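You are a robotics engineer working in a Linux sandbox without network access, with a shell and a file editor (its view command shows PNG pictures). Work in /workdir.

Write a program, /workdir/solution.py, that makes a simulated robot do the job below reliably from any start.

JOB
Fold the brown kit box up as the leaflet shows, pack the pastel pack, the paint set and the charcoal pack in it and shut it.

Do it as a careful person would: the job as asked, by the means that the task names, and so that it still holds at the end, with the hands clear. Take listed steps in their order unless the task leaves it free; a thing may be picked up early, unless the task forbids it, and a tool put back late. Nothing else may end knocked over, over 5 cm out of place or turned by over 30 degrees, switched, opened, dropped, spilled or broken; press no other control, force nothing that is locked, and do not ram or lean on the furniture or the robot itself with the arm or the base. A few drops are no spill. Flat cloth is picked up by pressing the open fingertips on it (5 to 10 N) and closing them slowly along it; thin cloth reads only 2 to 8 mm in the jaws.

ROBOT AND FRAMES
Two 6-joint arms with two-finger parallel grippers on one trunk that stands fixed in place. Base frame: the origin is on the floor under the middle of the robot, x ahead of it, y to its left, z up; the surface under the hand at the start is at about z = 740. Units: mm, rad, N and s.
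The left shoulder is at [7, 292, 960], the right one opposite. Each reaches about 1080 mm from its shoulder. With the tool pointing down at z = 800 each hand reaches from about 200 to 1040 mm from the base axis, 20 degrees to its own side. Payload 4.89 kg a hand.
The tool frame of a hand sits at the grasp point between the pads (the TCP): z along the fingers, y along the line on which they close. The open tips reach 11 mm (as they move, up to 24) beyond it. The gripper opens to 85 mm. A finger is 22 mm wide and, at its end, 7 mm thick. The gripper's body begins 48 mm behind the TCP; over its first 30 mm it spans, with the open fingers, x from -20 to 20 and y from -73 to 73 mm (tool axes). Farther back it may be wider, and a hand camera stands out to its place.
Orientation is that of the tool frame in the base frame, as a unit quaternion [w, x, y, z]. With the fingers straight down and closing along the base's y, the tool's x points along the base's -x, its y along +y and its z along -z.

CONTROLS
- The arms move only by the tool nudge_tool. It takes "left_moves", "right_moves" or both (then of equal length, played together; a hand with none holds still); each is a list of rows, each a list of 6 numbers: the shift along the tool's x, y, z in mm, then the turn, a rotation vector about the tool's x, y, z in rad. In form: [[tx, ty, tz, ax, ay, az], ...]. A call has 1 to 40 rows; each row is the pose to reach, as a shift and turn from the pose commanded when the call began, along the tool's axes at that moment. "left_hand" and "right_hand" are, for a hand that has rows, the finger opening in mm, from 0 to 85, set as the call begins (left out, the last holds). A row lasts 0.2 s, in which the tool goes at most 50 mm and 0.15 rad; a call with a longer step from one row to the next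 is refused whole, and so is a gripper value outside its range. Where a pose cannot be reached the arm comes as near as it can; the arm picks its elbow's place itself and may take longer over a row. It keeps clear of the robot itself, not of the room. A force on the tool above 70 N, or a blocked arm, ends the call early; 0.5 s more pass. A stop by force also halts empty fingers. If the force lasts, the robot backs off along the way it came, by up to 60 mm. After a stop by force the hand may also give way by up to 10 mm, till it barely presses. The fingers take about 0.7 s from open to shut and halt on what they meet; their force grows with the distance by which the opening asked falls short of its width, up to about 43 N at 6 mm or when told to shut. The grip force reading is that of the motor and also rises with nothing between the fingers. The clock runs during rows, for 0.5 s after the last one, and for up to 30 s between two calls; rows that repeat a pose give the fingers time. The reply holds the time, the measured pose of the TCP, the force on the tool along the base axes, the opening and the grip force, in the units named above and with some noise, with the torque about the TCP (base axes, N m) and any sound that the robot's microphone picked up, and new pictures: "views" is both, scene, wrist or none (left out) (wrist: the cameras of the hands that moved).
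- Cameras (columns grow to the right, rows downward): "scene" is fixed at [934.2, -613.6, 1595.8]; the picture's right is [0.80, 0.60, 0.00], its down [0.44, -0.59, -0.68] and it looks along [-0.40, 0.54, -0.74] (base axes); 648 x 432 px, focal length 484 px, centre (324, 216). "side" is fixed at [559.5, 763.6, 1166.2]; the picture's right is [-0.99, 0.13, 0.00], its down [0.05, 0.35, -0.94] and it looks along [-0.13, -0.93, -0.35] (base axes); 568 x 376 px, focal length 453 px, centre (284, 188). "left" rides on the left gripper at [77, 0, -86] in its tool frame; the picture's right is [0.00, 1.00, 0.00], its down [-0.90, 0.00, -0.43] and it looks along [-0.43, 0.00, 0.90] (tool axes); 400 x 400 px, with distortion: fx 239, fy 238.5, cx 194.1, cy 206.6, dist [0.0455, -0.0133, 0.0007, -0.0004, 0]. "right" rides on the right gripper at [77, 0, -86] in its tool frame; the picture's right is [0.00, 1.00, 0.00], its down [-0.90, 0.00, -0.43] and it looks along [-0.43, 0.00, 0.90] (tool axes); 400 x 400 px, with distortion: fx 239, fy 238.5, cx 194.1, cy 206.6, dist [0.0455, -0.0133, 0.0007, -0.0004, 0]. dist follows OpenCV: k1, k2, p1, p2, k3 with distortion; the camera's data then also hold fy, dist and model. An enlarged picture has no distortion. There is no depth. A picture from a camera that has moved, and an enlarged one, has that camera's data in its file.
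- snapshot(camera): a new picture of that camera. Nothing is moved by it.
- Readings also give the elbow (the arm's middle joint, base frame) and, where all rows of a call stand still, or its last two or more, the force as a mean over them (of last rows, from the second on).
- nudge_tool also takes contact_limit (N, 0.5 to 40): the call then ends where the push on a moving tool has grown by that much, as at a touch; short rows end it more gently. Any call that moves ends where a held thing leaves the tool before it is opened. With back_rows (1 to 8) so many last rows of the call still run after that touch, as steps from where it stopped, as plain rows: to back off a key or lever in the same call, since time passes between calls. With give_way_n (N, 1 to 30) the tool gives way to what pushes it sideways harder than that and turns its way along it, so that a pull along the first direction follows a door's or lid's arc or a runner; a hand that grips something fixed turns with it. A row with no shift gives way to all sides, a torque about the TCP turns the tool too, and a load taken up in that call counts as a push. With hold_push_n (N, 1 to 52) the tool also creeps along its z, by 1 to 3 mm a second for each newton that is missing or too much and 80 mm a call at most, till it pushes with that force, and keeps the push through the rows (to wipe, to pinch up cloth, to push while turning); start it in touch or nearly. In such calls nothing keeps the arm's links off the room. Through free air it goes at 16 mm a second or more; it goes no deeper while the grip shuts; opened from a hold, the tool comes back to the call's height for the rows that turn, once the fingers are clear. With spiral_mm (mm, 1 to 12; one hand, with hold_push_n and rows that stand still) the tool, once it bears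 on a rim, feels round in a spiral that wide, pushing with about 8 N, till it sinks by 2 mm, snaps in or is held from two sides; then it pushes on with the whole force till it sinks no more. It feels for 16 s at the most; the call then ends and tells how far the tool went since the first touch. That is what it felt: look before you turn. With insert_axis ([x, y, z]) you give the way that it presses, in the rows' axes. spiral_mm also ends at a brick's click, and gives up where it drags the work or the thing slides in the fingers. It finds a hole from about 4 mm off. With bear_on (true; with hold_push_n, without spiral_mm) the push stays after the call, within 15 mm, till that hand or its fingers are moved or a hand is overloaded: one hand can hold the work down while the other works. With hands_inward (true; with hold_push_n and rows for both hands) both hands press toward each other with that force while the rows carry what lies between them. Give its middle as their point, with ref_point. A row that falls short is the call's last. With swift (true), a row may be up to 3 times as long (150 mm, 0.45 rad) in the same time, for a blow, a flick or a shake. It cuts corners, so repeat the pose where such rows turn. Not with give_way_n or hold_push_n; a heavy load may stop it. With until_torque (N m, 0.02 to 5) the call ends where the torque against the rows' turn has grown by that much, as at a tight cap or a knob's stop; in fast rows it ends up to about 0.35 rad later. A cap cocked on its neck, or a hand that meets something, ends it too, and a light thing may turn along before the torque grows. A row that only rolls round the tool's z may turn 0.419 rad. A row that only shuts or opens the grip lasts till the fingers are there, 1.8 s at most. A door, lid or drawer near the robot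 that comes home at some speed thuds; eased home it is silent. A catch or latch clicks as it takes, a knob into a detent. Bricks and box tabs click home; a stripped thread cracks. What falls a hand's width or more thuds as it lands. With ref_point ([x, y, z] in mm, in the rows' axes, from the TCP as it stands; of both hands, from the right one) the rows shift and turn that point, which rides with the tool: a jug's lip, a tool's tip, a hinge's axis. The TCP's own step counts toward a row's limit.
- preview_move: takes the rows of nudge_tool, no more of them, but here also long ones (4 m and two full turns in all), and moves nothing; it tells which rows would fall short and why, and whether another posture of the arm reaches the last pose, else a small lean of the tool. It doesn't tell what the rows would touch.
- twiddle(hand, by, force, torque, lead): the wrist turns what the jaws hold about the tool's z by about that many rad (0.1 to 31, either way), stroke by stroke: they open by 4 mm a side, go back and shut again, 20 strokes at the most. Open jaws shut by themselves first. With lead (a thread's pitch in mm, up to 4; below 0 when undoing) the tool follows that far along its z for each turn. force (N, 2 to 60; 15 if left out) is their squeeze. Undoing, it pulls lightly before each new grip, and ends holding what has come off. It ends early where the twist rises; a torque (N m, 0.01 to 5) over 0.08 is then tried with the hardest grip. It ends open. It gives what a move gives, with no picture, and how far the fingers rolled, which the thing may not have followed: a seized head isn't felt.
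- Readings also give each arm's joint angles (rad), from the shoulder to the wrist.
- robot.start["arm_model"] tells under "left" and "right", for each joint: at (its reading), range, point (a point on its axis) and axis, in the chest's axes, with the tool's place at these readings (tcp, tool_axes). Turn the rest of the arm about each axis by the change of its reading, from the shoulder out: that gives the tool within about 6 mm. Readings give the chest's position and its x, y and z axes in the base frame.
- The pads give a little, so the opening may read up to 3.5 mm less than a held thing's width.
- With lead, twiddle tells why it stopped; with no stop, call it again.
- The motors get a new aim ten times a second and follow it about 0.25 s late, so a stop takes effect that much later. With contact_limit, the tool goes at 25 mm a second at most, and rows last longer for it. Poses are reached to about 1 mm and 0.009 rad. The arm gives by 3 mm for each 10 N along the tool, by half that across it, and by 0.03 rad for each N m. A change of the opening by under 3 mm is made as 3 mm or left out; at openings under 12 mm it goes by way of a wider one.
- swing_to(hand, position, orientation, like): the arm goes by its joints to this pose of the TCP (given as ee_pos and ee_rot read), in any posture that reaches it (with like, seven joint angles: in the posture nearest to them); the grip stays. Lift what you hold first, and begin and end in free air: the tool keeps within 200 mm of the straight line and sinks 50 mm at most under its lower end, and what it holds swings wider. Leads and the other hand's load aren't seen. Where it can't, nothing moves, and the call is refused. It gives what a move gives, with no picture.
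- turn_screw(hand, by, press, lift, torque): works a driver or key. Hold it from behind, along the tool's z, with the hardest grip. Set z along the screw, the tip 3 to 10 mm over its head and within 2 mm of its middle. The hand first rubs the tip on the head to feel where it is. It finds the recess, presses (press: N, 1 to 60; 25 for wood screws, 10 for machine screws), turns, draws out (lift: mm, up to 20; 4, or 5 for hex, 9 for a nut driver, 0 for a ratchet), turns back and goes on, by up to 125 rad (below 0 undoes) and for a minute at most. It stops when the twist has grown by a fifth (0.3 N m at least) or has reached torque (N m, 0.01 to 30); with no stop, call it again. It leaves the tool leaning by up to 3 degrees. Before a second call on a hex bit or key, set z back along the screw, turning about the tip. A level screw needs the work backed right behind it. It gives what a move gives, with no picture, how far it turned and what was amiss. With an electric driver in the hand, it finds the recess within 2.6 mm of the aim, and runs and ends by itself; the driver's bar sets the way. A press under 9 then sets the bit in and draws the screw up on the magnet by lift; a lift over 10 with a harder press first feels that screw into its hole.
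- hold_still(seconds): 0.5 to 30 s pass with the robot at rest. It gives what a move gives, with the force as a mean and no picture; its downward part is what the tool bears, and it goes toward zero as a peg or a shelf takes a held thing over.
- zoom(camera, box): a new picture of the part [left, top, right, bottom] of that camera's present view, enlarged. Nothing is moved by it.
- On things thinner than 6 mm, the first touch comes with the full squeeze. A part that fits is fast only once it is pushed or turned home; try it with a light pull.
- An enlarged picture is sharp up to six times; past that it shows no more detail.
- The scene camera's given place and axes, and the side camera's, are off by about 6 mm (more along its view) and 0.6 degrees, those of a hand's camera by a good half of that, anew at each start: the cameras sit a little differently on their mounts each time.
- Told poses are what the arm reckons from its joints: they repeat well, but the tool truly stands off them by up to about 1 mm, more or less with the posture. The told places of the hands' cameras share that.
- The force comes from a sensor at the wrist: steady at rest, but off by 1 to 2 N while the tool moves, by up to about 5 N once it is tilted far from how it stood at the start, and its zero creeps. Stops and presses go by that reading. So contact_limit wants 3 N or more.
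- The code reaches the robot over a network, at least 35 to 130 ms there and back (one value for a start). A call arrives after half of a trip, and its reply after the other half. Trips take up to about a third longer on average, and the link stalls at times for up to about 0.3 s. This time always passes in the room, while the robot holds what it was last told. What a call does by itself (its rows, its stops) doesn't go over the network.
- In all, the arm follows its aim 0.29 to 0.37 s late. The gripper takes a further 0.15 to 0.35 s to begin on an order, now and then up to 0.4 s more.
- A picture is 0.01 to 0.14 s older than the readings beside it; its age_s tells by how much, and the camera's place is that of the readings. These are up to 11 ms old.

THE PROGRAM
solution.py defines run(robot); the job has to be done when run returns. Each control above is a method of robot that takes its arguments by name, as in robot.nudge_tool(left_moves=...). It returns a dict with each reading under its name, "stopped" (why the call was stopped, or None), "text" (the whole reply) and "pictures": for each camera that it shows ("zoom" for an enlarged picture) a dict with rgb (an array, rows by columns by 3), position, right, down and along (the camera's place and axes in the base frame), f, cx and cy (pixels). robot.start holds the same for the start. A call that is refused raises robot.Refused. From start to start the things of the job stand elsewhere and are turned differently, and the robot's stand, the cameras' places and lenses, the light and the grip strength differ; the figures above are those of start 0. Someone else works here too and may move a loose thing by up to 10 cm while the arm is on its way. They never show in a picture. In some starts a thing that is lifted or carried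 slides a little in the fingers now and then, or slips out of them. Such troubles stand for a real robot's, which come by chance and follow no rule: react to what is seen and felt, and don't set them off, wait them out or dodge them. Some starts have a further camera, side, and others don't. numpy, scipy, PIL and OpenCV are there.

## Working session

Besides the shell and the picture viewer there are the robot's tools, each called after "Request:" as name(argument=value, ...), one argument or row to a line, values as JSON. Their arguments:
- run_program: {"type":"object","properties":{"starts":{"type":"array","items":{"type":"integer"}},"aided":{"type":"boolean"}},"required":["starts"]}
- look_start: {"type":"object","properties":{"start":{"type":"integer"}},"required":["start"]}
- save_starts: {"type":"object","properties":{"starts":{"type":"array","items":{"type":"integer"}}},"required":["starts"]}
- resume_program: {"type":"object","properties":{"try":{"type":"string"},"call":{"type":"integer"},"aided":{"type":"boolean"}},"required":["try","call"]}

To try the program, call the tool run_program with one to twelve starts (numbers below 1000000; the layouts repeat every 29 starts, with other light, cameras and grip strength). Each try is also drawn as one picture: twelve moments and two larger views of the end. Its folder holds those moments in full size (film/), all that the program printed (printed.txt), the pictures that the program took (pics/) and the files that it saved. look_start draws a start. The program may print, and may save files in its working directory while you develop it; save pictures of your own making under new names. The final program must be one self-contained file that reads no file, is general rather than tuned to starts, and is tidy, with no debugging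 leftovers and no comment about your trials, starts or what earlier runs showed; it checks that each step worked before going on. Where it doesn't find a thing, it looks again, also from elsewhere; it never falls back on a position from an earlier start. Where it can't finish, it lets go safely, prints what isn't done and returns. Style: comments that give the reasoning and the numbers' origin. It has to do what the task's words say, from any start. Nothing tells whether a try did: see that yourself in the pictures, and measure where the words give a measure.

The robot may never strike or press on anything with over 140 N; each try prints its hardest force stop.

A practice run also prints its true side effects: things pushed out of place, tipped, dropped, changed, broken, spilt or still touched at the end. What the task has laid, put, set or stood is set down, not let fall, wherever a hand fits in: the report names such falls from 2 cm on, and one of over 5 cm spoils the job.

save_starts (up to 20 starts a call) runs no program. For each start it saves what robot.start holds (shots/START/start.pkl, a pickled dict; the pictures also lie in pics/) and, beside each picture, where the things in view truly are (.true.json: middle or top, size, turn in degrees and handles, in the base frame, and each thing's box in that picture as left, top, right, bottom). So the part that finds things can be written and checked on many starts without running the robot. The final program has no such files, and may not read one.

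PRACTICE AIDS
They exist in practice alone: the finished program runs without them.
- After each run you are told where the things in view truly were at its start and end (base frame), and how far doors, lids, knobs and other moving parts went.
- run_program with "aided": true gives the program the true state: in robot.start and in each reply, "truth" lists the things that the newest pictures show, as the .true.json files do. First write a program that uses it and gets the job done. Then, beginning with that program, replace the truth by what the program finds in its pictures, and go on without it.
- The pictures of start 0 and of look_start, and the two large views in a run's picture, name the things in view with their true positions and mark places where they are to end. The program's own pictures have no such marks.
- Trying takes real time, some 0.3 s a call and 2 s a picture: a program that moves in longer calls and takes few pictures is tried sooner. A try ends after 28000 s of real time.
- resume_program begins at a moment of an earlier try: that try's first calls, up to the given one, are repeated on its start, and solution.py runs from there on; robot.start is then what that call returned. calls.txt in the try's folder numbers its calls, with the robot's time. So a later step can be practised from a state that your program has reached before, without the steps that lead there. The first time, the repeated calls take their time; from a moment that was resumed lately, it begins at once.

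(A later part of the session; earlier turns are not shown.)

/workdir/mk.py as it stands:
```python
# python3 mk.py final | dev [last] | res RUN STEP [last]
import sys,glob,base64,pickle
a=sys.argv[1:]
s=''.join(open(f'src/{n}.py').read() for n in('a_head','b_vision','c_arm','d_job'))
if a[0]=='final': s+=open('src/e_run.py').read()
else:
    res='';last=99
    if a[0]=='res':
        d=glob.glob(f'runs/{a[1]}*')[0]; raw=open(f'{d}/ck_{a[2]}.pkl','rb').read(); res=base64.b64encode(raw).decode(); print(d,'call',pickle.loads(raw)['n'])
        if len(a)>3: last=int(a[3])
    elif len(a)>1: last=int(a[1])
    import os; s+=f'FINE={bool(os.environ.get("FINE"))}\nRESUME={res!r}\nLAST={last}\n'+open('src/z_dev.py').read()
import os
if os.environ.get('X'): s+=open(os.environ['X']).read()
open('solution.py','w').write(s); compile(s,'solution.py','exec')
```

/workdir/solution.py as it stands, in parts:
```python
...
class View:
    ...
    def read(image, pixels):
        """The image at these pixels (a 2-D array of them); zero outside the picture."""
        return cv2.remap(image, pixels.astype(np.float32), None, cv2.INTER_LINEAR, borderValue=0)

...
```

```bash
cd /workdir && cat src/b_vision.py
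```

```text
# ---------------------------------------------------------------------------------- vision

class View:
    """One picture, with how much each pixel looks like the table, the card and each pack."""

    def __init__(self, camera, data, white=None):
        """white: the table's colour in this camera; left out, this picture has to show mostly table."""
        self.camera, self.data = camera, data
        self.told = np.array(data["position"], float), np.array([data[k] for k in ("right", "down", "along")], float)
        self.mount(np.zeros(6))
        rgb = cv2.GaussianBlur(data["rgb"].astype(np.float32), (0, 0), 0.7) + 4
        self.free = np.ones(rgb.shape[:2], np.float32)
        if camera in HANDS:
            self.free[228:] = 0     # the hand's own fingertips begin at row 237
        # Every camera has its own colour cast, so colours count relative to the grey table's.
        self.white = self.table_colour(rgb) if white is None else white
        self.rgb = rgb / self.white
        r, g, b = np.moveaxis(np.log(self.rgb), 2, 0)
        self.light = (r + g + b) / 3
        red, yellow = r - g, g - b
        # Card has about 0.17 of red and 0.26 of yellow. In shade, lit by other card, it is
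        # browner still, and so is the table beside it.
        brown = red + yellow
        card = ramp(brown - 0.12 * ramp(self.light, -0.4, -1.4), 0.12, 0.32) * ramp(red - yellow, 0.25, 0.10)
        # Both effects mark off panels that face different ways.
        self.shade = 1.5 * np.clip(brown, 0, 1) - 0.6 * self.light
        grey = ramp(np.hypot(red, yellow), 0.16, 0.08)
        # Dark means darker than a light ground within 30 mm, which a broad shadow or the floor is not.
        size = int(60 * data["f"] / max(self.place[2] - TABLE - 90, 100))
        around = cv2.morphologyEx(self.light, cv2.MORPH_CLOSE, np.ones((size, size)))
        dark = (ramp(self.light - np.minimum(around, 0.1), -0.25, -0.55) * ramp(around, -0.8, -0.5)
                * ramp(np.hypot(red, yellow), 0.30, 0.18) * (1 - card))
        # A pack's white lettering, 9 mm high, belongs to it.
        letter = cv2.getStructuringElement(cv2.MORPH_ELLIPSE, (size // 14 * 2 + 1,) * 2)
        dark = cv2.morphologyEx(dark, cv2.MORPH_CLOSE, letter)
        self.table = grey * (1 - dark) * ramp(self.light, -0.85, -0.55) * self.free
        r, g, b = np.moveaxis(self.rgb, 2, 0)
        # For each thing (brown, blue, red, black): a likeness from 0 to 1, and a tone that mixes
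        # linearly across its edges.
        self.likeness, self.tone = {}, {}
        for name, likeness, tone in (("box", card, r - b),
                                     ("pastel pack", ramp(-red - yellow, 0.15, 0.45), b - r),
                                     ("paint set", ramp(red - yellow, 0.15, 0.40) * (red > 0.15), r - g),
                                     ("charcoal pack", dark, -g)):
            self.likeness[name], self.tone[name] = (likeness * self.free).astype(np.float32), tone

    def mount(self, error):
        """Correct the told pose by a shift (mm) and a turn (degrees) in the camera's own axes."""
        place, axes = self.told
        self.place = place + error[:3] @ axes
        self.axes = Rotation.from_rotvec(error[3:], degrees=True).as_matrix() @ axes

    def pixels(self, points):
        """Where points of the base frame appear, by OpenCV's lens model."""
        d = self.data
        x, y, z = np.moveaxis((points - self.place) @ self.axes.T, -1, 0)
        z = np.maximum(z, 1.0)
        x, y = np.clip(x / z, -1.6, 1.6), np.clip(y / z, -1.6, 1.6)
        k1, k2, p1, p2, k3 = d.get("dist", np.zeros(5))
        r2 = x * x + y * y
        gain = 1 + r2 * (k1 + r2 * (k2 + r2 * k3))
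        x, y = (x * gain + 2 * p1 * x * y + p2 * (r2 + 2 * x * x),
                y * gain + 2 * p2 * x * y + p1 * (r2 + 2 * y * y))
        return np.stack([d["cx"] + d["f"] * x, d["cy"] + d.get("fy", d["f"]) * y], -1)

    @staticmethod
    def read(image, pixels):
        """The image at these pixels (a 2-D array of them); zero outside the picture."""
        return cv2.remap(image, pixels.astype(np.float32), None, cv2.INTER_LINEAR, borderValue=0)

    def table_colour(self, rgb):
        """The commonest of the greyer, lighter colours over the part of the table in reach."""
        grid = np.stack(np.meshgrid(np.arange(240, 760, 6.0), np.arange(-480, 400, 6.0), TABLE), -1)[:, :, 0]
        pixels = self.pixels(grid)
        colours = self.read(rgb, pixels)[self.read(self.free, pixels) > 0.99]
        if len(colours) < 200:
            colours = rgb.reshape(-1, 3)
        colours = colours[colours.sum(1) > 0.55 * np.percentile(colours.sum(1), 85)]
        warmth = np.log(colours[:, 0] / colours[:, 2])
        return np.median(colours[np.abs(warmth - np.percentile(warmth, 15)) < 0.08], axis=0)


class Edges:
    """The edge points of a thing that one view should show, and what lies just beyond them."""

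    def __init__(self, thing, state, view, margin=2.0):
        """margin: pixels from an edge at which its two sides are read; 2 is just clear of the blur."""
        self.thing, self.view = thing, view
        rot, shift = thing.frames(state)
        own = thing.owner
        points, along, out = (np.einsum("nij,nj->ni", rot[own], a) for a in (thing.points, thing.along, thing.out))
        points += shift[own]
        across = unit(np.cross(along, points - view.place))
        across *= np.sign(np.sum(across * out, 1))[:, None]
        normals = rot[:, :, 2]
        facing = np.sum(across * normals[own], 1)
        depth = np.linalg.norm(points - view.place, axis=1)
        aside = across * (depth * margin / view.data["f"] + np.abs(facing) * thing.thickness / 2)[:, None]

        corners = np.einsum("fij,fkj->fki", rot, thing.corners) + shift[:, None] - view.place
        walls = np.cross(corners, np.roll(corners, -1, 1))

        def first_hit(targets):
            """The nearest panel on the ray to each target, and its distance."""
            rays = unit(targets - view.place)
            sides = np.einsum("fkj,nj->nfk", walls, rays, optimize=True)
            with np.errstate(divide="ignore", invalid="ignore"):
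                reach = np.sum(corners[:, 0] * normals, 1) / (rays @ normals.T)
            reach[~((sides.min(2) >= 0) | (sides.max(2) <= 0)) | ~(reach > 0)] = np.inf
            return reach.argmin(1), reach.min(1)

        (inside, near), (beyond, far) = first_hit(points - aside), first_hit(points + aside)
        outline = np.isinf(far)
        # An edge shows if its own panel is not hidden, and beyond it lies the table, a panel that
        # faces another way or one well behind.
        bent = np.abs(np.sum(normals[own] * normals[beyond], 1)) < cos(25)
        keep = (inside == own) & np.isfinite(near) & (outline | (far > depth - 4) & (bent | (far > depth + 8)))
        sides = view.pixels(np.stack([points - aside, points + aside], 1))
        keep &= (view.read(view.free, sides) > 0.99).all(1)
        # A panel seen edge-on has no area in this model, yet its thickness hides what lies beside it.
        edge_on = (np.abs(np.sum((points - view.place) * normals[own], 1)) < 0.05 * depth) & (thing.thickness > 0)
        keep &= cdist(sides[:, 1], view.pixels(points[edge_on])).min(1, initial=np.inf) > 3
        self.owner, self.outline = own[keep], outline[keep]
        # Of the card's two faces, the one that stands out farther makes the outline.
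        face = (outline * np.sign(facing) * thing.thickness / 2)[:, None]
        self.flat = (thing.points + face * UP)[keep]
        self.sides, self.at = sides[keep], view.pixels((points + face * normals[own])[keep])
        # Points that crowd together in the picture share one vote.
        spacing = thing.SPACING * view.data["f"] / depth[keep]
        self.share = 1 / np.maximum(1 - cdist(self.at, self.at) / spacing, 0).sum(0)

    def evidence(self):
        """For each point, from -1 to 1, whether the picture has this edge there."""
        if not len(self.owner):
            return np.zeros(0)
        view = self.view
        mine, table, shade = (view.read(image, self.sides).T for image in
                              (view.likeness[self.thing.name], view.table, view.shade))
        # Something that is neither table nor the thing may hide it, and counts for nothing.
        against_table = mine[0] * (1 - mine[1]) - 0.5 * (table[0] + mine[1])
        step = ramp(np.abs(shade[0] - shade[1]), 0.04, 0.3)
        within = 0.7 * (step - 0.3) * mine[0] * mine[1] - 0.5 * (table[0] + table[1])
        return self.share * np.where(self.outline, against_table, within)

    def locate(self, span):
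        """Search span pixels to either side of each point for its edge, to a fraction of a pixel."""
        view, name = self.view, self.thing.name
        self.weight = np.zeros(len(self.owner))
        self.found = self.at
        self.normal = unit(self.sides[:, 1] - self.sides[:, 0])
        if not len(self.owner):
            return self
        steps = np.arange(-span - 2, span + 2.1, 0.5)
        line = self.found[:, None] + steps[:, None] * self.normal[:, None]
        tone, shade, mine, free = (view.read(image, line) for image in
                                   (view.tone[name], view.shade, view.likeness[name], view.free))
        slope = np.where(self.outline[:, None], tone[:, 2:-6] - tone[:, 6:-2], np.abs(shade[:, 2:-6] - shade[:, 6:-2]))
        fits = mine[:, :-8] * np.where(self.outline[:, None], 1 - mine[:, 8:], mine[:, 8:]) * (free[:, 8:] > 0.99)
        # The steepest step with the right colours on both sides, placed by a parabola through its peak.
        k = np.clip((slope * (fits > 0.4)).argmax(1), 1, slope.shape[1] - 2)
        rows = np.arange(len(k))
        before, peak, after = (slope[rows, k + i] for i in (-1, 0, 1))
        offset = steps[k + 4] + 0.25 * np.clip((after - before) / np.maximum(2 * peak - before - after, 1e-6), -2, 2)
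        self.found = self.found + offset[:, None] * self.normal
        good = (fits[rows, k] > 0.4) & (peak >= np.maximum(before, after)) & (self.outline | (peak > 0.08))
        # An edge within the outline is doubled by the card's cut face, so it is trusted less.
        self.weight = good * np.where(self.outline, 1.0, 0.5) * np.sqrt(self.share)
        return self

    def misfit(self, frames):
        """How many pixels each point lies off the edge found for it, were the panels at these frames."""
        rot, shift = frames
        points = np.einsum("nij,nj->ni", rot[self.owner], self.flat) + shift[self.owner]
        return self.weight * np.sum((self.view.pixels(points) - self.found) * self.normal, 1)


POSE = ["x", "y", "yaw"]


def agreement(thing, views, margin=2.0):
    """The mean evidence for the thing's outline: about 0.8 where it fits, below 0 where not."""
    edges = [Edges(thing, thing.state, view, margin) for view in views]
    votes = sum(e.share[e.outline].sum() for e in edges) + 10       # the 10 keeps a few points from proving a fit
    return float(sum(e.evidence()[e.outline].sum() for e in edges) / votes)


def scan(thing, views, guesses, margin=2.0):
    """Adopt the one of these sets of hinge angles for which the pictures hold the most evidence."""
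    def score(guess):
        return sum(Edges(thing, {**thing.state, **guess}, view, margin).evidence().sum() for view in views)
    thing.state.update(max(guesses, key=score))


def refine(thing, views, free, mounts=None, spans=(5, 3, 2)):
    """Fit the free parts of the state to the edges, sought within each span of pixels in turn.

    With mounts, the cameras' errors are fitted too.
    """
    cameras = sorted({view.camera for view in views}) if mounts is not None else []
    # The cameras' errors are told to be about 3.5 mm and 0.35 degrees; the rest is loosely held.
    spread = np.r_[[5.0] * len(free), np.tile([3.0] * 3 + [0.35] * 3, len(cameras))]
    values = np.concatenate([[thing[k] for k in free]] + [mounts[c] for c in cameras])
    prior = np.r_[values[:len(free)], np.zeros(6 * len(cameras))]

    def assume(values):
        thing.state.update(zip(free, map(float, values)))
        for camera, error in zip(cameras, values[len(free):].reshape(-1, 6)):
            mounts[camera] = error.copy()
            for view in views:
                if view.camera == camera:
                    view.mount(error)

    def misfits(values):
        assume(values)
        frames = thing.frames(thing.state)
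        return np.concatenate([e.misfit(frames) for e in edges] + [(values - prior) / spread])

    for span in spans:
        edges = [Edges(thing, thing.state, view).locate(span) for view in views]
        values = least_squares(misfits, values, loss="soft_l1", f_scale=0.4, x_scale=spread, max_nfev=12).x
        assume(values)


def search(thing, views, middle, reach, yaws, count=1):
    """The count poses, within reach of middle, in which the thing's silhouette fits the pictures best.

    Each picture is laid on the level of the thing's first panel and the silhouette is slid
    over it: the thing's colour should fill it, and be missing from a rim around it.
    """
    cell = 4.0 if thing.name == "box" else 3.0
    level = TABLE + thing.level
    size = np.linalg.norm(thing.to_own(thing.outlines())[..., :2], axis=-1).max()
    half, moves = int(1.25 * size / cell) + 8, int(reach / cell)
    axis = np.arange(-half - moves, half + moves + 1) * cell
    grid = np.stack(np.meshgrid(middle[0] + axis, middle[1] + axis, level), -1)[:, :, 0]
    maps = []
    for view in views:
        pixels = view.pixels(grid)
        mine = cv2.morphologyEx(view.read(view.likeness[thing.name], pixels), cv2.MORPH_CLOSE, np.ones((5, 5)))
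        maps.append(mine - 0.5 * (1 - mine) * view.read(view.free, pixels))
    scores = np.zeros((len(yaws), 2 * moves + 1, 2 * moves + 1), np.float32)
    for score, yaw in zip(scores, yaws):
        outlines = thing.outlines({**thing.state, "x": middle[0], "y": middle[1], "yaw": yaw})
        for view, seen in zip(views, maps):
            rays = outlines - view.place
            shadow = view.place + rays * (level - view.place[2]) / np.minimum(rays[..., 2:], -1.0)
            shape = np.zeros((2 * half + 1,) * 2, np.uint8)
            for outline in shadow:
                cv2.fillConvexPoly(shape, np.int32(16 * ((outline[:, :2] - middle) / cell + half)), 1, shift=4)
            rim = cv2.dilate(shape, np.ones((11, 11))) - cv2.dilate(shape, np.ones((3, 3)))
            template = shape / max(shape.sum(), 1) - 0.7 * rim / max(rim.sum(), 1)
            score += cv2.matchTemplate(seen, template.astype(np.float32), cv2.TM_CCORR)
    poses = []
    for _ in range(count):
        k, row, col = np.unravel_index(scores.argmax(), scores.shape)
        poses.append(dict(x=middle[0] + (col - moves) * cell, y=middle[1] + (row - moves) * cell, yaw=yaws[k]))
        scores[:, max(row - 12, 0):row + 13, max(col - 12, 0):col + 13] = -np.inf       # the next is elsewhere
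    return poses
```

```bash
cd /workdir && python3 mk.py final && cp solution.py final_059.py && cp -r src src_059 && awk 'length>120' solution.py; python3 - <<'E'
import ast,re,collections
s=open('solution.py').read(); t=ast.parse(s)
names=collections.Counter(re.findall(r'[A-Za-z_]\w*',s))
for n in ast.walk(t):
    if isinstance(n,(ast.FunctionDef,ast.ClassDef)) and names[n.name]<2: print('unused',n.name)
    if isinstance(n,ast.Name) and isinstance(n.ctx,ast.Store) and names[n.id]<2: print('unused',n.id)
    if isinstance(n,ast.alias) and names[n.asname or n.name]<2: print('unused',n.name)
print(len(s.split('\n')), 'open(' in s, 'truth' in s, 'pickle' in s)
E
grep -n "print(" solution.py
```

```text
unused run
unused __getitem__
1578 False False False
854:                print(f"{what}: {setback}")
1570:        print("The box is folded, packed and shut.")
1572:        print(f"Stopped: {trouble!r}. Not done: {', '.join(what for what, *_ in steps)}.")
1577:            print(f"The hands are not clear yet: {trouble}.")
```

Request:
run_program(
  starts=[91,88,93,95,97,99,101,105,107,115],
)

```text
start 91: the program ran to its end; ended at 1242 s after 614 calls; force stops 0; side effects: none; picture: runs/059_start91/film.png
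truly, at the start (base frame, mm): brown kit box middle [440.0, -7.0, 741.0], turned -74.0 degrees; pastel pack middle [399.0, 232.0, 749.0], turned -130.0 degrees; brown kit box inside top [441.0, -7.0, 742.0], turned -74.0 degrees; paint set middle [346.0, -289.0, 748.0], turned 87.0 degrees; charcoal pack middle [477.0, -244.0, 748.0], turned 141.0 degrees; brown kit box left lid wing middle [586.0, 143.0, 741.0], turned to 0.0 degrees (shut 90.0, open 0.0); brown kit box left back ear middle [495.0, 126.0, 741.0], turned to 0.0 degrees (shut 90.0, open 0.0); brown kit box lid middle [612.0, 43.0, 741.0], turned to -0.0 degrees (shut 90.0, open 0.0); brown kit box back wall middle [528.0, 19.0, 741.0], turned to -0.0 degrees (shut 90.0, open 0.0); brown kit box left side middle [408.0, 101.0, 741.0], turned to -0.0 degrees (shut 90.0, open 0.0); brown kit box lid flap middle [692.0, 67.0, 741.0], turned to -0.0 degrees (shut 90.0, open 0.0); brown kit box right lid wing middle [644.0, -54.0, 741.0], turned to 0.0 degrees (shut 90.0, open 0.0); brown kit box left front ear middle [321.0, 75.0, 741.0], turned to -0.0 degrees (shut 90.0, open 0.0); brown kit box right back ear middle [559.0, -89.0, 741.0], turned to 0.0 degrees (shut 90.0, open 0.0); brown kit box front wall middle [353.0, -33.0, 741.0], turned to -0.0 degrees (shut 90.0, open 0.0); brown kit box right side middle [472.0, -115.0, 741.0], turned to -0.0 degrees (shut 90.0, open 0.0)
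truly, at the end (base frame, mm): brown kit box middle [409.0, -19.0, 741.0], turned -74.0 degrees; pastel pack middle [399.0, 24.0, 751.0], turned 16.0 degrees; brown kit box inside top [411.0, -19.0, 742.0], turned -74.0 degrees; paint set middle [423.0, -61.0, 750.0], turned 15.0 degrees; charcoal pack middle [410.0, -17.0, 750.0], turned 16.0 degrees; brown kit box left lid wing middle [390.0, 58.0, 774.0], turned to 97.4 degrees (shut 90.0, open 0.0); brown kit box right lid wing middle [433.0, -96.0, 774.0], turned to 95.9 degrees (shut 90.0, open 0.0); brown kit box right side middle [433.0, -103.0, 768.0], turned to 89.3 degrees (shut 90.0, open 0.0); brown kit box left side middle [386.0, 64.0, 768.0], turned to 89.3 degrees (shut 90.0, open 0.0); brown kit box left back ear middle [454.0, 53.0, 768.0], turned to 89.5 degrees (shut 90.0, open 0.0); brown kit box right front ear middle [365.0, -91.0, 768.0], turned to 89.6 degrees (shut 90.0, open 0.0); brown kit box right back ear middle [485.0, -58.0, 768.0], turned to 89.5 degrees (shut 90.0, open 0.0); brown kit box wall top middle [349.0, -36.0, 794.0], turned to 83.7 degrees (shut 90.0, open 0.0); brown kit box left front ear middle [334.0, 19.0, 768.0], turned to 89.6 degrees (shut 90.0, open 0.0); brown kit box lid middle [415.0, -18.0, 794.0], turned to 92.3 degrees (shut 90.0, open 0.0); brown kit box back wall middle [473.0, -2.0, 768.0], turned to 87.8 degrees (shut 90.0, open 0.0)
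truly, parts that move: brown kit box left lid wing turns from 90 (shut) to 0 (open) degrees: 0 at the start, 0 to 165.7 on the way, 97.4 at the end; brown kit box left back ear turns from 90 (shut) to 0 (open) degrees: 0 at the start, -12.1 to 144.7 on the way, 89.5 at the end; brown kit box lid turns from 90 (shut) to 0 (open) degrees: -0 at the start, -0 to 92.4 on the way, 92.3 at the end; brown kit box back wall turns from 90 (shut) to 0 (open) degrees: -0 at the start, -0.1 to 87.8 on the way, 87.8 at the end; brown kit box left side turns from 90 (shut) to 0 (open) degrees: -0 at the start, -0 to 143.7 on the way, 89.3 at the end; brown kit box lid flap turns from 90 (shut) to 0 (open) degrees: -0 at the start, -0 to 114.7 on the way, 86.2 at the end; brown kit box right lid wing turns from 90 (shut) to 0 (open) degrees: 0 at the start, 0 to 163.8 on the way, 95.9 at the end; brown kit box left front ear turns from 90 (shut) to 0 (open) degrees: -0 at the start, -12.1 to 146.4 on the way, 89.6 at the end
packing the pastel pack: the pastel pack slipped out of the fingers
The box is folded, packed and shut.

start 88: the program ran to its end; ended at 1173 s after 598 calls; force stops 0; side effects: none; picture: runs/059_start88/film.png
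truly, at the start (base frame, mm): brown kit box middle [376.0, 52.0, 741.0], turned -71.0 degrees; pastel pack middle [361.0, 372.0, 749.0], turned 74.0 degrees; brown kit box inside top [378.0, 52.0, 742.0], turned -71.0 degrees; paint set middle [306.0, -174.0, 748.0], turned 86.0 degrees; charcoal pack middle [456.0, -159.0, 748.0], turned -75.0 degrees; leaflet middle [802.0, 117.0, 873.0], turned -84.0 degrees; brown kit box left lid wing middle [516.0, 208.0, 741.0], turned to 0.0 degrees (shut 90.0, open 0.0); brown kit box lid flap middle [625.0, 136.0, 741.0], turned to -0.0 degrees (shut 90.0, open 0.0); brown kit box right back ear middle [498.0, -25.0, 741.0], turned to 0.0 degrees (shut 90.0, open 0.0); brown kit box lid middle [546.0, 109.0, 741.0], turned to 0.0 degrees (shut 90.0, open 0.0); brown kit box right lid wing middle [582.0, 13.0, 741.0], turned to 0.0 degrees (shut 90.0, open 0.0); brown kit box right side middle [413.0, -55.0, 741.0], turned to -0.0 degrees (shut 90.0, open 0.0); brown kit box left back ear middle [426.0, 187.0, 741.0], turned to 0.0 degrees (shut 90.0, open 0.0); brown kit box right front ear middle [326.0, -84.0, 741.0], turned to -0.0 degrees (shut 90.0, open 0.0); brown kit box back wall middle [463.0, 81.0, 741.0], turned to -0.0 degrees (shut 90.0, open 0.0)
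truly, at the end (base frame, mm): brown kit box middle [347.0, 37.0, 741.0], turned -71.0 degrees; pastel pack middle [335.0, 79.0, 751.0], turned -161.0 degrees; brown kit box inside top [348.0, 37.0, 742.0], turned -71.0 degrees; paint set middle [365.0, -4.0, 750.0], turned 19.0 degrees; charcoal pack middle [350.0, 38.0, 750.0], turned -162.0 degrees; brown kit box right side middle [375.0, -45.0, 768.0], turned to 89.3 degrees (shut 90.0, open 0.0); brown kit box right lid wing middle [375.0, -38.0, 774.0], turned to 96.1 degrees (shut 90.0, open 0.0); brown kit box left back ear middle [387.0, 112.0, 768.0], turned to 89.5 degrees (shut 90.0, open 0.0); brown kit box left lid wing middle [323.0, 114.0, 774.0], turned to 95.3 degrees (shut 90.0, open 0.0); brown kit box left side middle [319.0, 119.0, 768.0], turned to 89.3 degrees (shut 90.0, open 0.0); brown kit box right front ear middle [306.0, -37.0, 768.0], turned to 89.6 degrees (shut 90.0, open 0.0); brown kit box right back ear middle [425.0, 2.0, 768.0], turned to 89.5 degrees (shut 90.0, open 0.0); brown kit box back wall middle [409.0, 58.0, 768.0], turned to 87.8 degrees (shut 90.0, open 0.0); brown kit box lid middle [352.0, 39.0, 794.0], turned to 92.4 degrees (shut 90.0, open 0.0); brown kit box wall top middle [288.0, 17.0, 794.0], turned to 86.1 degrees (shut 90.0, open 0.0); brown kit box left front ear middle [269.0, 71.0, 768.0], turned to 89.6 degrees (shut 90.0, open 0.0)
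truly, parts that move: brown kit box left lid wing turns from 90 (shut) to 0 (open) degrees: 0 at the start, 0 to 162.7 on the way, 95.3 at the end; brown kit box lid flap turns from 90 (shut) to 0 (open) degrees: -0 at the start, -0 to 114.2 on the way, 86.2 at the end; brown kit box right back ear turns from 90 (shut) to 0 (open) degrees: 0 at the start, -8.1 to 146.6 on the way, 89.5 at the end; brown kit box lid turns from 90 (shut) to 0 (open) degrees: 0 at the start, 0 to 92.4 on the way, 92.4 at the end; brown kit box right lid wing turns from 90 (shut) to 0 (open) degrees: 0 at the start, 0 to 164.3 on the way, 96.1 at the end; brown kit box right side turns from 90 (shut) to 0 (open) degrees: -0 at the start, -0 to 141.6 on the way, 89.3 at the end; brown kit box left back ear turns from 90 (shut) to 0 (open) degrees: 0 at the start, -11.8 to 144.6 on the way, 89.5 at the end; brown kit box right front ear turns from 90 (shut) to 0 (open) degrees: -0 at the start, -8.2 to 147 on the way, 89.6 at the end
folding the right side: a pack had to be moved aside
packing the paint set: the paint set is not between the fingers
The box is folded, packed and shut.

start 93: the program ran to its end; ended at 1127 s after 563 calls; force stops 0; side effects: none; picture: runs/059_start93/film.png
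truly, at the start (base frame, mm): brown kit box middle [417.0, 70.0, 741.0], turned -96.0 degrees; pastel pack middle [406.0, 333.0, 749.0], turned 134.0 degrees; brown kit box inside top [418.0, 70.0, 742.0], turned -96.0 degrees; paint set middle [343.0, -225.0, 748.0], turned 163.0 degrees; charcoal pack middle [486.0, -187.0, 748.0], turned -43.0 degrees; brown kit box left back ear middle [518.0, 173.0, 741.0], turned to 0.0 degrees (shut 90.0, open 0.0); brown kit box left side middle [428.0, 183.0, 741.0], turned to -0.0 degrees (shut 90.0, open 0.0); brown kit box left lid wing middle [608.0, 155.0, 741.0], turned to 0.0 degrees (shut 90.0, open 0.0); brown kit box back wall middle [508.0, 62.0, 741.0], turned to -0.0 degrees (shut 90.0, open 0.0); brown kit box lid middle [595.0, 53.0, 741.0], turned to -0.0 degrees (shut 90.0, open 0.0); brown kit box left front ear middle [337.0, 191.0, 741.0], turned to -0.0 degrees (shut 90.0, open 0.0); brown kit box lid flap middle [678.0, 45.0, 741.0], turned to -0.0 degrees (shut 90.0, open 0.0); brown kit box front wall middle [326.0, 79.0, 741.0], turned to -0.0 degrees (shut 90.0, open 0.0); brown kit box right back ear middle [496.0, -50.0, 741.0], turned to 0.0 degrees (shut 90.0, open 0.0); brown kit box wall top middle [297.0, 82.0, 741.0], turned to -0.0 degrees (shut 90.0, open 0.0); brown kit box right lid wing middle [588.0, -49.0, 741.0], turned to 0.0 degrees (shut 90.0, open 0.0)
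truly, at the end (base frame, mm): brown kit box middle [386.0, 76.0, 741.0], turned -95.0 degrees; pastel pack middle [393.0, 121.0, 751.0], turned 174.0 degrees; brown kit box inside top [387.0, 76.0, 742.0], turned -95.0 degrees; paint set middle [386.0, 32.0, 750.0], turned 175.0 degrees; charcoal pack middle [391.0, 78.0, 750.0], turned 175.0 degrees; brown kit box left lid wing middle [396.0, 156.0, 774.0], turned to 95.4 degrees (shut 90.0, open 0.0); brown kit box left side middle [394.0, 162.0, 768.0], turned to 89.3 degrees (shut 90.0, open 0.0); brown kit box right lid wing middle [380.0, -5.0, 774.0], turned to 95.8 degrees (shut 90.0, open 0.0); brown kit box right side middle [377.0, -10.0, 768.0], turned to 89.3 degrees (shut 90.0, open 0.0); brown kit box right back ear middle [442.0, 12.0, 768.0], turned to 89.5 degrees (shut 90.0, open 0.0); brown kit box left back ear middle [453.0, 128.0, 768.0], turned to 89.5 degrees (shut 90.0, open 0.0); brown kit box left front ear middle [329.0, 139.0, 768.0], turned to 89.6 degrees (shut 90.0, open 0.0); brown kit box right front ear middle [318.0, 25.0, 768.0], turned to 89.6 degrees (shut 90.0, open 0.0); brown kit box lid middle [391.0, 75.0, 794.0], turned to 92.4 degrees (shut 90.0, open 0.0); brown kit box wall top middle [324.0, 82.0, 794.0], turned to 85.4 degrees (shut 90.0, open 0.0); brown kit box back wall middle [451.0, 69.0, 768.0], turned to 87.8 degrees (shut 90.0, open 0.0)
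truly, parts that move: brown kit box left back ear turns from 90 (shut) to 0 (open) degrees: 0 at the start, -9.3 to 145.7 on the way, 89.5 at the end; brown kit box left side turns from 90 (shut) to 0 (open) degrees: -0 at the start, -0 to 142.3 on the way, 89.3 at the end; brown kit box left lid wing turns from 90 (shut) to 0 (open) degrees: 0 at the start, 0 to 163 on the way, 95.4 at the end; brown kit box back wall turns from 90 (shut) to 0 (open) degrees: -0 at the start, -0.2 to 90.5 on the way, 87.8 at the end; brown kit box lid turns from 90 (shut) to 0 (open) degrees: -0 at the start, -0 to 92.4 on the way, 92.4 at the end; brown kit box left front ear turns from 90 (shut) to 0 (open) degrees: -0 at the start, -9.3 to 146.6 on the way, 89.6 at the end; brown kit box lid flap turns from 90 (shut) to 0 (open) degrees: -0 at the start, -0 to 113.4 on the way, 86.2 at the end; brown kit box front wall turns from 90 (shut) to 0 (open) degrees: -0 at the start, -0 to 90.5 on the way, 89.5 at the end
packing the pastel pack: the pastel pack is not between the fingers
The box is folded, packed and shut.

start 95: the program ran to its end; ended at 1313 s after 643 calls; force stops 0; side effects: none; picture: runs/059_start95/film.png
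truly, at the start (base frame, mm): brown kit box middle [538.0, 136.0, 741.0], turned -110.0 degrees; pastel pack middle [495.0, 338.0, 749.0], turned -24.0 degrees; brown kit box inside top [539.0, 136.0, 742.0], turned -110.0 degrees; paint set middle [477.0, -254.0, 748.0], turned 29.0 degrees; charcoal pack middle [614.0, -169.0, 748.0], turned 93.0 degrees; brown kit box left side middle [576.0, 242.0, 741.0], turned to -0.0 degrees (shut 90.0, open 0.0); brown kit box left front ear middle [490.0, 273.0, 741.0], turned to -0.0 degrees (shut 90.0, open 0.0); brown kit box right lid wing middle [674.0, -22.0, 741.0], turned to 0.0 degrees (shut 90.0, open 0.0); brown kit box left back ear middle [661.0, 211.0, 741.0], turned to 0.0 degrees (shut 90.0, open 0.0); brown kit box front wall middle [452.0, 168.0, 741.0], turned to -0.0 degrees (shut 90.0, open 0.0); brown kit box right back ear middle [584.0, 0.0, 741.0], turned to 0.0 degrees (shut 90.0, open 0.0); brown kit box wall top middle [425.0, 178.0, 741.0], turned to -0.0 degrees (shut 90.0, open 0.0); brown kit box inner wall middle [398.0, 187.0, 741.0], turned to -0.0 degrees (shut 90.0, open 0.0); brown kit box back wall middle [623.0, 105.0, 741.0], turned to -0.0 degrees (shut 90.0, open 0.0); brown kit box left lid wing middle [744.0, 170.0, 741.0], turned to 0.0 degrees (shut 90.0, open 0.0); brown kit box right side middle [499.0, 31.0, 741.0], turned to -0.0 degrees (shut 90.0, open 0.0)
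truly, at the end (base frame, mm): brown kit box middle [505.0, 154.0, 741.0], turned -109.0 degrees; pastel pack middle [521.0, 196.0, 751.0], turned -18.0 degrees; brown kit box inside top [507.0, 153.0, 742.0], turned -109.0 degrees; paint set middle [493.0, 113.0, 750.0], turned -19.0 degrees; charcoal pack middle [508.0, 154.0, 750.0], turned -18.0 degrees; brown kit box right lid wing middle [481.0, 77.0, 774.0], turned to 95.9 degrees (shut 90.0, open 0.0); brown kit box right side middle [477.0, 72.0, 768.0], turned to 89.3 degrees (shut 90.0, open 0.0); brown kit box left front ear middle [465.0, 228.0, 768.0], turned to 89.6 degrees (shut 90.0, open 0.0); brown kit box left side middle [534.0, 235.0, 768.0], turned to 89.3 degrees (shut 90.0, open 0.0); brown kit box left lid wing middle [534.0, 229.0, 774.0], turned to 96.3 degrees (shut 90.0, open 0.0); brown kit box right back ear middle [545.0, 78.0, 768.0], turned to 89.5 degrees (shut 90.0, open 0.0); brown kit box wall top middle [446.0, 174.0, 794.0], turned to 86.0 degrees (shut 90.0, open 0.0); brown kit box right front ear middle [428.0, 120.0, 768.0], turned to 89.6 degrees (shut 90.0, open 0.0); brown kit box front wall middle [444.0, 175.0, 768.0], turned to 89.5 degrees (shut 90.0, open 0.0); brown kit box lid flap middle [452.0, 172.0, 771.0], turned to 86.2 degrees (shut 90.0, open 0.0); brown kit box inner wall middle [448.0, 173.0, 768.0], turned to 94.5 degrees (shut 90.0, open 0.0)
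truly, parts that move: brown kit box left side turns from 90 (shut) to 0 (open) degrees: -0 at the start, -0 to 143.2 on the way, 89.3 at the end; brown kit box left front ear turns from 90 (shut) to 0 (open) degrees: -0 at the start, -11.3 to 146.2 on the way, 89.6 at the end; brown kit box right lid wing turns from 90 (shut) to 0 (open) degrees: 0 at the start, 0 to 163.9 on the way, 95.9 at the end; brown kit box left back ear turns from 90 (shut) to 0 (open) degrees: 0 at the start, -11.2 to 145.9 on the way, 89.5 at the end; brown kit box front wall turns from 90 (shut) to 0 (open) degrees: -0 at the start, -0 to 90.5 on the way, 89.5 at the end; brown kit box right back ear turns from 90 (shut) to 0 (open) degrees: 0 at the start, -8 to 144.5 on the way, 89.5 at the end; brown kit box wall top turns from 90 (shut) to 0 (open) degrees: -0 at the start, -0 to 87.7 on the way, 86 at the end; brown kit box inner wall turns from 90 (shut) to 0 (open) degrees: -0 at the start, -0 to 156 on the way, 94.5 at the end
packing the paint set: the paint set is not between the fingers
The box is folded, packed and shut.

start 97: the program ran to its end; ended at 1159 s after 576 calls; force stops 0; side effects: none; picture: runs/059_start97/film.png
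truly, at the start (base frame, mm): brown kit box middle [489.0, 53.0, 741.0], turned -107.0 degrees; pastel pack middle [402.0, 232.0, 750.0], turned -112.0 degrees; brown kit box inside top [490.0, 53.0, 742.0], turned -107.0 degrees; paint set middle [401.0, -221.0, 748.0], turned 76.0 degrees; charcoal pack middle [550.0, -245.0, 748.0], turned 106.0 degrees; brown kit box left side middle [522.0, 161.0, 741.0], turned to -0.1 degrees (shut 90.0, open 0.0); brown kit box left back ear middle [608.0, 134.0, 741.0], turned to 0.0 degrees (shut 90.0, open 0.0); brown kit box left front ear middle [434.0, 187.0, 741.0], turned to -0.1 degrees (shut 90.0, open 0.0); brown kit box left lid wing middle [693.0, 97.0, 741.0], turned to 0.0 degrees (shut 90.0, open 0.0); brown kit box back wall middle [576.0, 26.0, 741.0], turned to 0.0 degrees (shut 90.0, open 0.0); brown kit box front wall middle [401.0, 80.0, 741.0], turned to -0.0 degrees (shut 90.0, open 0.0); brown kit box right lid wing middle [633.0, -99.0, 741.0], turned to 0.0 degrees (shut 90.0, open 0.0); brown kit box wall top middle [374.0, 88.0, 741.0], turned to 0.0 degrees (shut 90.0, open 0.0); brown kit box lid middle [659.0, 0.0, 741.0], turned to 0.0 degrees (shut 90.0, open 0.0); brown kit box inner wall middle [347.0, 97.0, 741.0], turned to 0.0 degrees (shut 90.0, open 0.0); brown kit box right back ear middle [542.0, -81.0, 741.0], turned to 0.0 degrees (shut 90.0, open 0.0)
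truly, at the end (base frame, mm): brown kit box middle [457.0, 69.0, 741.0], turned -107.0 degrees; pastel pack middle [471.0, 112.0, 751.0], turned -17.0 degrees; brown kit box inside top [458.0, 69.0, 742.0], turned -107.0 degrees; paint set middle [446.0, 29.0, 750.0], turned -17.0 degrees; charcoal pack middle [459.0, 72.0, 750.0], turned -17.0 degrees; brown kit box right lid wing middle [435.0, -8.0, 774.0], turned to 96.3 degrees (shut 90.0, open 0.0); brown kit box right side middle [431.0, -13.0, 768.0], turned to 89.3 degrees (shut 90.0, open 0.0); brown kit box left side middle [482.0, 152.0, 768.0], turned to 89.3 degrees (shut 90.0, open 0.0); brown kit box left lid wing middle [483.0, 146.0, 774.0], turned to 95.4 degrees (shut 90.0, open 0.0); brown kit box left front ear middle [414.0, 142.0, 768.0], turned to 89.6 degrees (shut 90.0, open 0.0); brown kit box right back ear middle [499.0, -4.0, 768.0], turned to 89.5 degrees (shut 90.0, open 0.0); brown kit box wall top middle [397.0, 88.0, 794.0], turned to 86.5 degrees (shut 90.0, open 0.0); brown kit box right front ear middle [380.0, 33.0, 768.0], turned to 89.6 degrees (shut 90.0, open 0.0); brown kit box lid middle [462.0, 68.0, 794.0], turned to 92.4 degrees (shut 90.0, open 0.0); brown kit box left back ear middle [534.0, 106.0, 768.0], turned to 89.5 degrees (shut 90.0, open 0.0); brown kit box lid flap middle [403.0, 86.0, 771.0], turned to 86.1 degrees (shut 90.0, open 0.0)
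truly, parts that move: brown kit box left side turns from 90 (shut) to 0 (open) degrees: -0.1 at the start, -0.1 to 141.4 on the way, 89.3 at the end; brown kit box left back ear turns from 90 (shut) to 0 (open) degrees: 0 at the start, -7.5 to 147.7 on the way, 89.5 at the end; brown kit box left front ear turns from 90 (shut) to 0 (open) degrees: -0.1 at the start, -7.5 to 147.6 on the way, 89.6 at the end; brown kit box left lid wing turns from 90 (shut) to 0 (open) degrees: 0 at the start, 0 to 163 on the way, 95.4 at the end; brown kit box back wall turns from 90 (shut) to 0 (open) degrees: 0 at the start, -0.4 to 90.5 on the way, 87.8 at the end; brown kit box front wall turns from 90 (shut) to 0 (open) degrees: -0 at the start, -0 to 90.5 on the way, 89.5 at the end; brown kit box right lid wing turns from 90 (shut) to 0 (open) degrees: 0 at the start, 0 to 164.3 on the way, 96.3 at the end; brown kit box wall top turns from 90 (shut) to 0 (open) degrees: 0 at the start, 0 to 90 on the way, 86.5 at the end
folding the left side: a pack had to be moved aside
The box is folded, packed and shut.

start 99: the program ran to its end; ended at 1181 s after 597 calls; force stops 0; side effects: none; picture: runs/059_start99/film.png
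truly, at the start (base frame, mm): brown kit box middle [450.0, -153.0, 741.0], turned -124.0 degrees; pastel pack middle [365.0, 164.0, 749.0], turned -96.0 degrees; brown kit box inside top [451.0, -154.0, 742.0], turned -124.0 degrees; paint set middle [383.0, -395.0, 748.0], turned 127.0 degrees; charcoal pack middle [490.0, -407.0, 748.0], turned 105.0 degrees; brown kit box left back ear middle [587.0, -110.0, 741.0], turned to 0.0 degrees (shut 90.0, open 0.0); brown kit box left side middle [512.0, -59.0, 741.0], turned to -0.0 degrees (shut 90.0, open 0.0); leaflet middle [862.0, -124.0, 873.0], turned -90.0 degrees; brown kit box left lid wing middle [658.0, -168.0, 741.0], turned to 0.0 degrees (shut 90.0, open 0.0); brown kit box left front ear middle [436.0, -9.0, 741.0], turned to -0.0 degrees (shut 90.0, open 0.0); brown kit box right lid wing middle [545.0, -339.0, 741.0], turned to 0.0 degrees (shut 90.0, open 0.0); brown kit box right back ear middle [463.0, -297.0, 741.0], turned to 0.0 degrees (shut 90.0, open 0.0); brown kit box back wall middle [526.0, -203.0, 741.0], turned to -0.0 degrees (shut 90.0, open 0.0); brown kit box lid middle [599.0, -252.0, 741.0], turned to -0.0 degrees (shut 90.0, open 0.0); brown kit box front wall middle [374.0, -103.0, 741.0], turned to -0.0 degrees (shut 90.0, open 0.0); brown kit box right side middle [388.0, -247.0, 741.0], turned to -0.0 degrees (shut 90.0, open 0.0)
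truly, at the end (base frame, mm): brown kit box middle [424.0, -132.0, 741.0], turned -123.0 degrees; pastel pack middle [450.0, -95.0, 751.0], turned -33.0 degrees; brown kit box inside top [425.0, -133.0, 742.0], turned -123.0 degrees; paint set middle [403.0, -170.0, 750.0], turned -32.0 degrees; charcoal pack middle [427.0, -132.0, 750.0], turned 147.0 degrees; brown kit box right back ear middle [444.0, -215.0, 768.0], turned to 89.5 degrees (shut 90.0, open 0.0); brown kit box left front ear middle [403.0, -50.0, 768.0], turned to 89.6 degrees (shut 90.0, open 0.0); brown kit box right lid wing middle [381.0, -201.0, 774.0], turned to 95.4 degrees (shut 90.0, open 0.0); brown kit box left lid wing middle [470.0, -66.0, 774.0], turned to 96.0 degrees (shut 90.0, open 0.0); brown kit box left side middle [471.0, -60.0, 768.0], turned to 89.3 degrees (shut 90.0, open 0.0); brown kit box right side middle [376.0, -204.0, 768.0], turned to 89.3 degrees (shut 90.0, open 0.0); brown kit box wall top middle [371.0, -98.0, 794.0], turned to 84.7 degrees (shut 90.0, open 0.0); brown kit box back wall middle [479.0, -168.0, 768.0], turned to 87.8 degrees (shut 90.0, open 0.0); brown kit box front wall middle [369.0, -97.0, 768.0], turned to 89.5 degrees (shut 90.0, open 0.0); brown kit box lid flap middle [376.0, -101.0, 771.0], turned to 86.2 degrees (shut 90.0, open 0.0); brown kit box inner wall middle [373.0, -99.0, 768.0], turned to 95.7 degrees (shut 90.0, open 0.0)
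truly, parts that move: brown kit box left back ear turns from 90 (shut) to 0 (open) degrees: 0 at the start, -10.1 to 145.5 on the way, 89.5 at the end; brown kit box left side turns from 90 (shut) to 0 (open) degrees: -0 at the start, -0 to 142.7 on the way, 89.3 at the end; brown kit box left lid wing turns from 90 (shut) to 0 (open) degrees: 0 at the start, 0 to 164.1 on the way, 96 at the end; brown kit box left front ear turns from 90 (shut) to 0 (open) degrees: -0 at the start, -10.2 to 145.5 on the way, 89.6 at the end; brown kit box right lid wing turns from 90 (shut) to 0 (open) degrees: 0 at the start, 0 to 163.1 on the way, 95.4 at the end; brown kit box right back ear turns from 90 (shut) to 0 (open) degrees: 0 at the start, -8.5 to 146.3 on the way, 89.5 at the end; brown kit box back wall turns from 90 (shut) to 0 (open) degrees: -0 at the start, -0.6 to 90.5 on the way, 87.8 at the end; brown kit box lid turns from 90 (shut) to 0 (open) degrees: -0 at the start, -0 to 92.4 on the way, 92.4 at the end
folding the right wing: a pack had to be moved aside
The box is folded, packed and shut.

start 101: the program ran to its end; ended at 1122 s after 573 calls; force stops 0; side effects: none; picture: runs/059_start101/film.png
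truly, at the start (base frame, mm): brown kit box middle [424.0, -23.0, 741.0], turned -74.0 degrees; pastel pack middle [400.0, 184.0, 749.0], turned 81.0 degrees; brown kit box inside top [425.0, -23.0, 742.0], turned -74.0 degrees; paint set middle [354.0, -336.0, 748.0], turned -18.0 degrees; charcoal pack middle [469.0, -315.0, 748.0], turned -17.0 degrees; brown kit box left lid wing middle [572.0, 125.0, 741.0], turned to 0.0 degrees (shut 90.0, open 0.0); brown kit box left back ear middle [481.0, 110.0, 741.0], turned to 0.0 degrees (shut 90.0, open 0.0); brown kit box lid middle [596.0, 25.0, 741.0], turned to -0.0 degrees (shut 90.0, open 0.0); brown kit box back wall middle [512.0, 2.0, 741.0], turned to -0.0 degrees (shut 90.0, open 0.0); brown kit box lid flap middle [677.0, 48.0, 741.0], turned to -0.0 degrees (shut 90.0, open 0.0); brown kit box left side middle [394.0, 85.0, 741.0], turned to -0.0 degrees (shut 90.0, open 0.0); brown kit box right lid wing middle [627.0, -73.0, 741.0], turned to 0.0 degrees (shut 90.0, open 0.0); brown kit box right back ear middle [542.0, -107.0, 741.0], turned to 0.0 degrees (shut 90.0, open 0.0); brown kit box left front ear middle [306.0, 60.0, 741.0], turned to -0.0 degrees (shut 90.0, open 0.0); brown kit box right side middle [455.0, -131.0, 741.0], turned to -0.0 degrees (shut 90.0, open 0.0); brown kit box front wall middle [336.0, -48.0, 741.0], turned to -0.0 degrees (shut 90.0, open 0.0)
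truly, at the end (base frame, mm): brown kit box middle [395.0, -36.0, 741.0], turned -75.0 degrees; pastel pack middle [384.0, 9.0, 751.0], turned -165.0 degrees; brown kit box inside top [396.0, -35.0, 742.0], turned -75.0 degrees; paint set middle [409.0, -77.0, 750.0], turned 16.0 degrees; charcoal pack middle [396.0, -32.0, 750.0], turned -165.0 degrees; brown kit box right side middle [418.0, -119.0, 768.0], turned to 89.3 degrees (shut 90.0, open 0.0); brown kit box right lid wing middle [418.0, -112.0, 774.0], turned to 97.6 degrees (shut 90.0, open 0.0); brown kit box left lid wing middle [376.0, 42.0, 774.0], turned to 96.0 degrees (shut 90.0, open 0.0); brown kit box left side middle [372.0, 48.0, 768.0], turned to 89.3 degrees (shut 90.0, open 0.0); brown kit box left back ear middle [440.0, 37.0, 768.0], turned to 89.5 degrees (shut 90.0, open 0.0); brown kit box right front ear middle [350.0, -107.0, 768.0], turned to 89.6 degrees (shut 90.0, open 0.0); brown kit box right back ear middle [470.0, -75.0, 768.0], turned to 89.5 degrees (shut 90.0, open 0.0); brown kit box wall top middle [334.0, -52.0, 794.0], turned to 86.8 degrees (shut 90.0, open 0.0); brown kit box lid middle [400.0, -34.0, 794.0], turned to 92.4 degrees (shut 90.0, open 0.0); brown kit box left front ear middle [320.0, 3.0, 768.0], turned to 89.6 degrees (shut 90.0, open 0.0); brown kit box back wall middle [458.0, -18.0, 768.0], turned to 87.8 degrees (shut 90.0, open 0.0)
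truly, parts that move: brown kit box left lid wing turns from 90 (shut) to 0 (open) degrees: 0 at the start, 0 to 163.6 on the way, 96 at the end; brown kit box left back ear turns from 90 (shut) to 0 (open) degrees: 0 at the start, -8 to 145.9 on the way, 89.5 at the end; brown kit box lid turns from 90 (shut) to 0 (open) degrees: -0 at the start, -0 to 92.5 on the way, 92.4 at the end; brown kit box back wall turns from 90 (shut) to 0 (open) degrees: -0 at the start, -0.1 to 90.5 on the way, 87.8 at the end; brown kit box lid flap turns from 90 (shut) to 0 (open) degrees: -0 at the start, -0 to 113.7 on the way, 86.1 at the end; brown kit box left side turns from 90 (shut) to 0 (open) degrees: -0 at the start, -0 to 141.6 on the way, 89.3 at the end; brown kit box right lid wing turns from 90 (shut) to 0 (open) degrees: 0 at the start, 0 to 166.3 on the way, 97.6 at the end; brown kit box right back ear turns from 90 (shut) to 0 (open) degrees: 0 at the start, -13.7 to 143.4 on the way, 89.5 at the end
folding the left side: a pack had to be moved aside
The box is folded, packed and shut.

start 105: the program ran to its end; ended at 1075 s after 584 calls; force stops 0; side effects: none; picture: runs/059_start105/film.png
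truly, at the start (base frame, mm): brown kit box middle [367.0, -23.0, 741.0], turned -96.0 degrees; pastel pack middle [338.0, 280.0, 749.0], turned 33.0 degrees; brown kit box inside top [368.0, -23.0, 742.0], turned -96.0 degrees; paint set middle [302.0, -220.0, 748.0], turned 127.0 degrees; charcoal pack middle [428.0, -208.0, 748.0], turned -175.0 degrees; brown kit box right lid wing middle [537.0, -144.0, 741.0], turned to 0.0 degrees (shut 90.0, open 0.0); brown kit box right back ear middle [445.0, -144.0, 741.0], turned to 0.0 degrees (shut 90.0, open 0.0); brown kit box left lid wing middle [559.0, 60.0, 741.0], turned to 0.0 degrees (shut 90.0, open 0.0); leaflet middle [794.0, 70.0, 873.0], turned -92.0 degrees; brown kit box left back ear middle [469.0, 79.0, 741.0], turned to 0.0 degrees (shut 90.0, open 0.0); brown kit box right side middle [355.0, -135.0, 741.0], turned to -0.0 degrees (shut 90.0, open 0.0); brown kit box lid middle [545.0, -42.0, 741.0], turned to -0.0 degrees (shut 90.0, open 0.0); brown kit box lid flap middle [628.0, -51.0, 741.0], turned to -0.0 degrees (shut 90.0, open 0.0); brown kit box left side middle [379.0, 89.0, 741.0], turned to -0.0 degrees (shut 90.0, open 0.0); brown kit box back wall middle [458.0, -33.0, 741.0], turned to -0.0 degrees (shut 90.0, open 0.0); brown kit box right front ear middle [264.0, -125.0, 741.0], turned to -0.0 degrees (shut 90.0, open 0.0)
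truly, at the end (base frame, mm): brown kit box middle [336.0, -17.0, 741.0], turned -96.0 degrees; pastel pack middle [344.0, 28.0, 751.0], turned 174.0 degrees; brown kit box inside top [337.0, -17.0, 742.0], turned -96.0 degrees; paint set middle [335.0, -60.0, 750.0], turned -7.0 degrees; charcoal pack middle [339.0, -16.0, 750.0], turned 173.0 degrees; brown kit box left lid wing middle [347.0, 62.0, 774.0], turned to 95.8 degrees (shut 90.0, open 0.0); brown kit box left side middle [345.0, 69.0, 768.0], turned to 89.3 degrees (shut 90.0, open 0.0); brown kit box right lid wing middle [330.0, -97.0, 774.0], turned to 96.5 degrees (shut 90.0, open 0.0); brown kit box right side middle [327.0, -103.0, 768.0], turned to 89.3 degrees (shut 90.0, open 0.0); brown kit box right back ear middle [392.0, -82.0, 768.0], turned to 89.5 degrees (shut 90.0, open 0.0); brown kit box left back ear middle [404.0, 34.0, 768.0], turned to 89.5 degrees (shut 90.0, open 0.0); brown kit box left front ear middle [280.0, 46.0, 768.0], turned to 89.6 degrees (shut 90.0, open 0.0); brown kit box lid middle [342.0, -18.0, 794.0], turned to 92.5 degrees (shut 90.0, open 0.0); brown kit box right front ear middle [268.0, -67.0, 768.0], turned to 89.6 degrees (shut 90.0, open 0.0); brown kit box back wall middle [402.0, -24.0, 768.0], turned to 87.8 degrees (shut 90.0, open 0.0); brown kit box wall top middle [274.0, -11.0, 794.0], turned to 87.1 degrees (shut 90.0, open 0.0)
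truly, parts that move: brown kit box right lid wing turns from 90 (shut) to 0 (open) degrees: 0 at the start, 0 to 165 on the way, 96.5 at the end; brown kit box right back ear turns from 90 (shut) to 0 (open) degrees: 0 at the start, -10.1 to 143.5 on the way, 89.5 at the end; brown kit box left lid wing turns from 90 (shut) to 0 (open) degrees: 0 at the start, 0 to 164.2 on the way, 95.8 at the end; brown kit box left back ear turns from 90 (shut) to 0 (open) degrees: 0 at the start, -10.4 to 143.9 on the way, 89.5 at the end; brown kit box right side turns from 90 (shut) to 0 (open) degrees: -0 at the start, -0 to 142.7 on the way, 89.3 at the end; brown kit box lid turns from 90 (shut) to 0 (open) degrees: -0 at the start, -0 to 92.5 on the way, 92.5 at the end; brown kit box lid flap turns from 90 (shut) to 0 (open) degrees: -0 at the start, -0 to 114.7 on the way, 86.1 at the end; brown kit box left side turns from 90 (shut) to 0 (open) degrees: -0 at the start, -0 to 142.8 on the way, 89.3 at the end
packing the paint set: the paint set slipped out of the fingers
packing the paint set: the paint set slipped out of the fingers
The box is folded, packed and shut.

start 107: the program ran to its end; ended at 1055 s after 518 calls; force stops 0; side effects: none; picture: runs/059_start107/film.png
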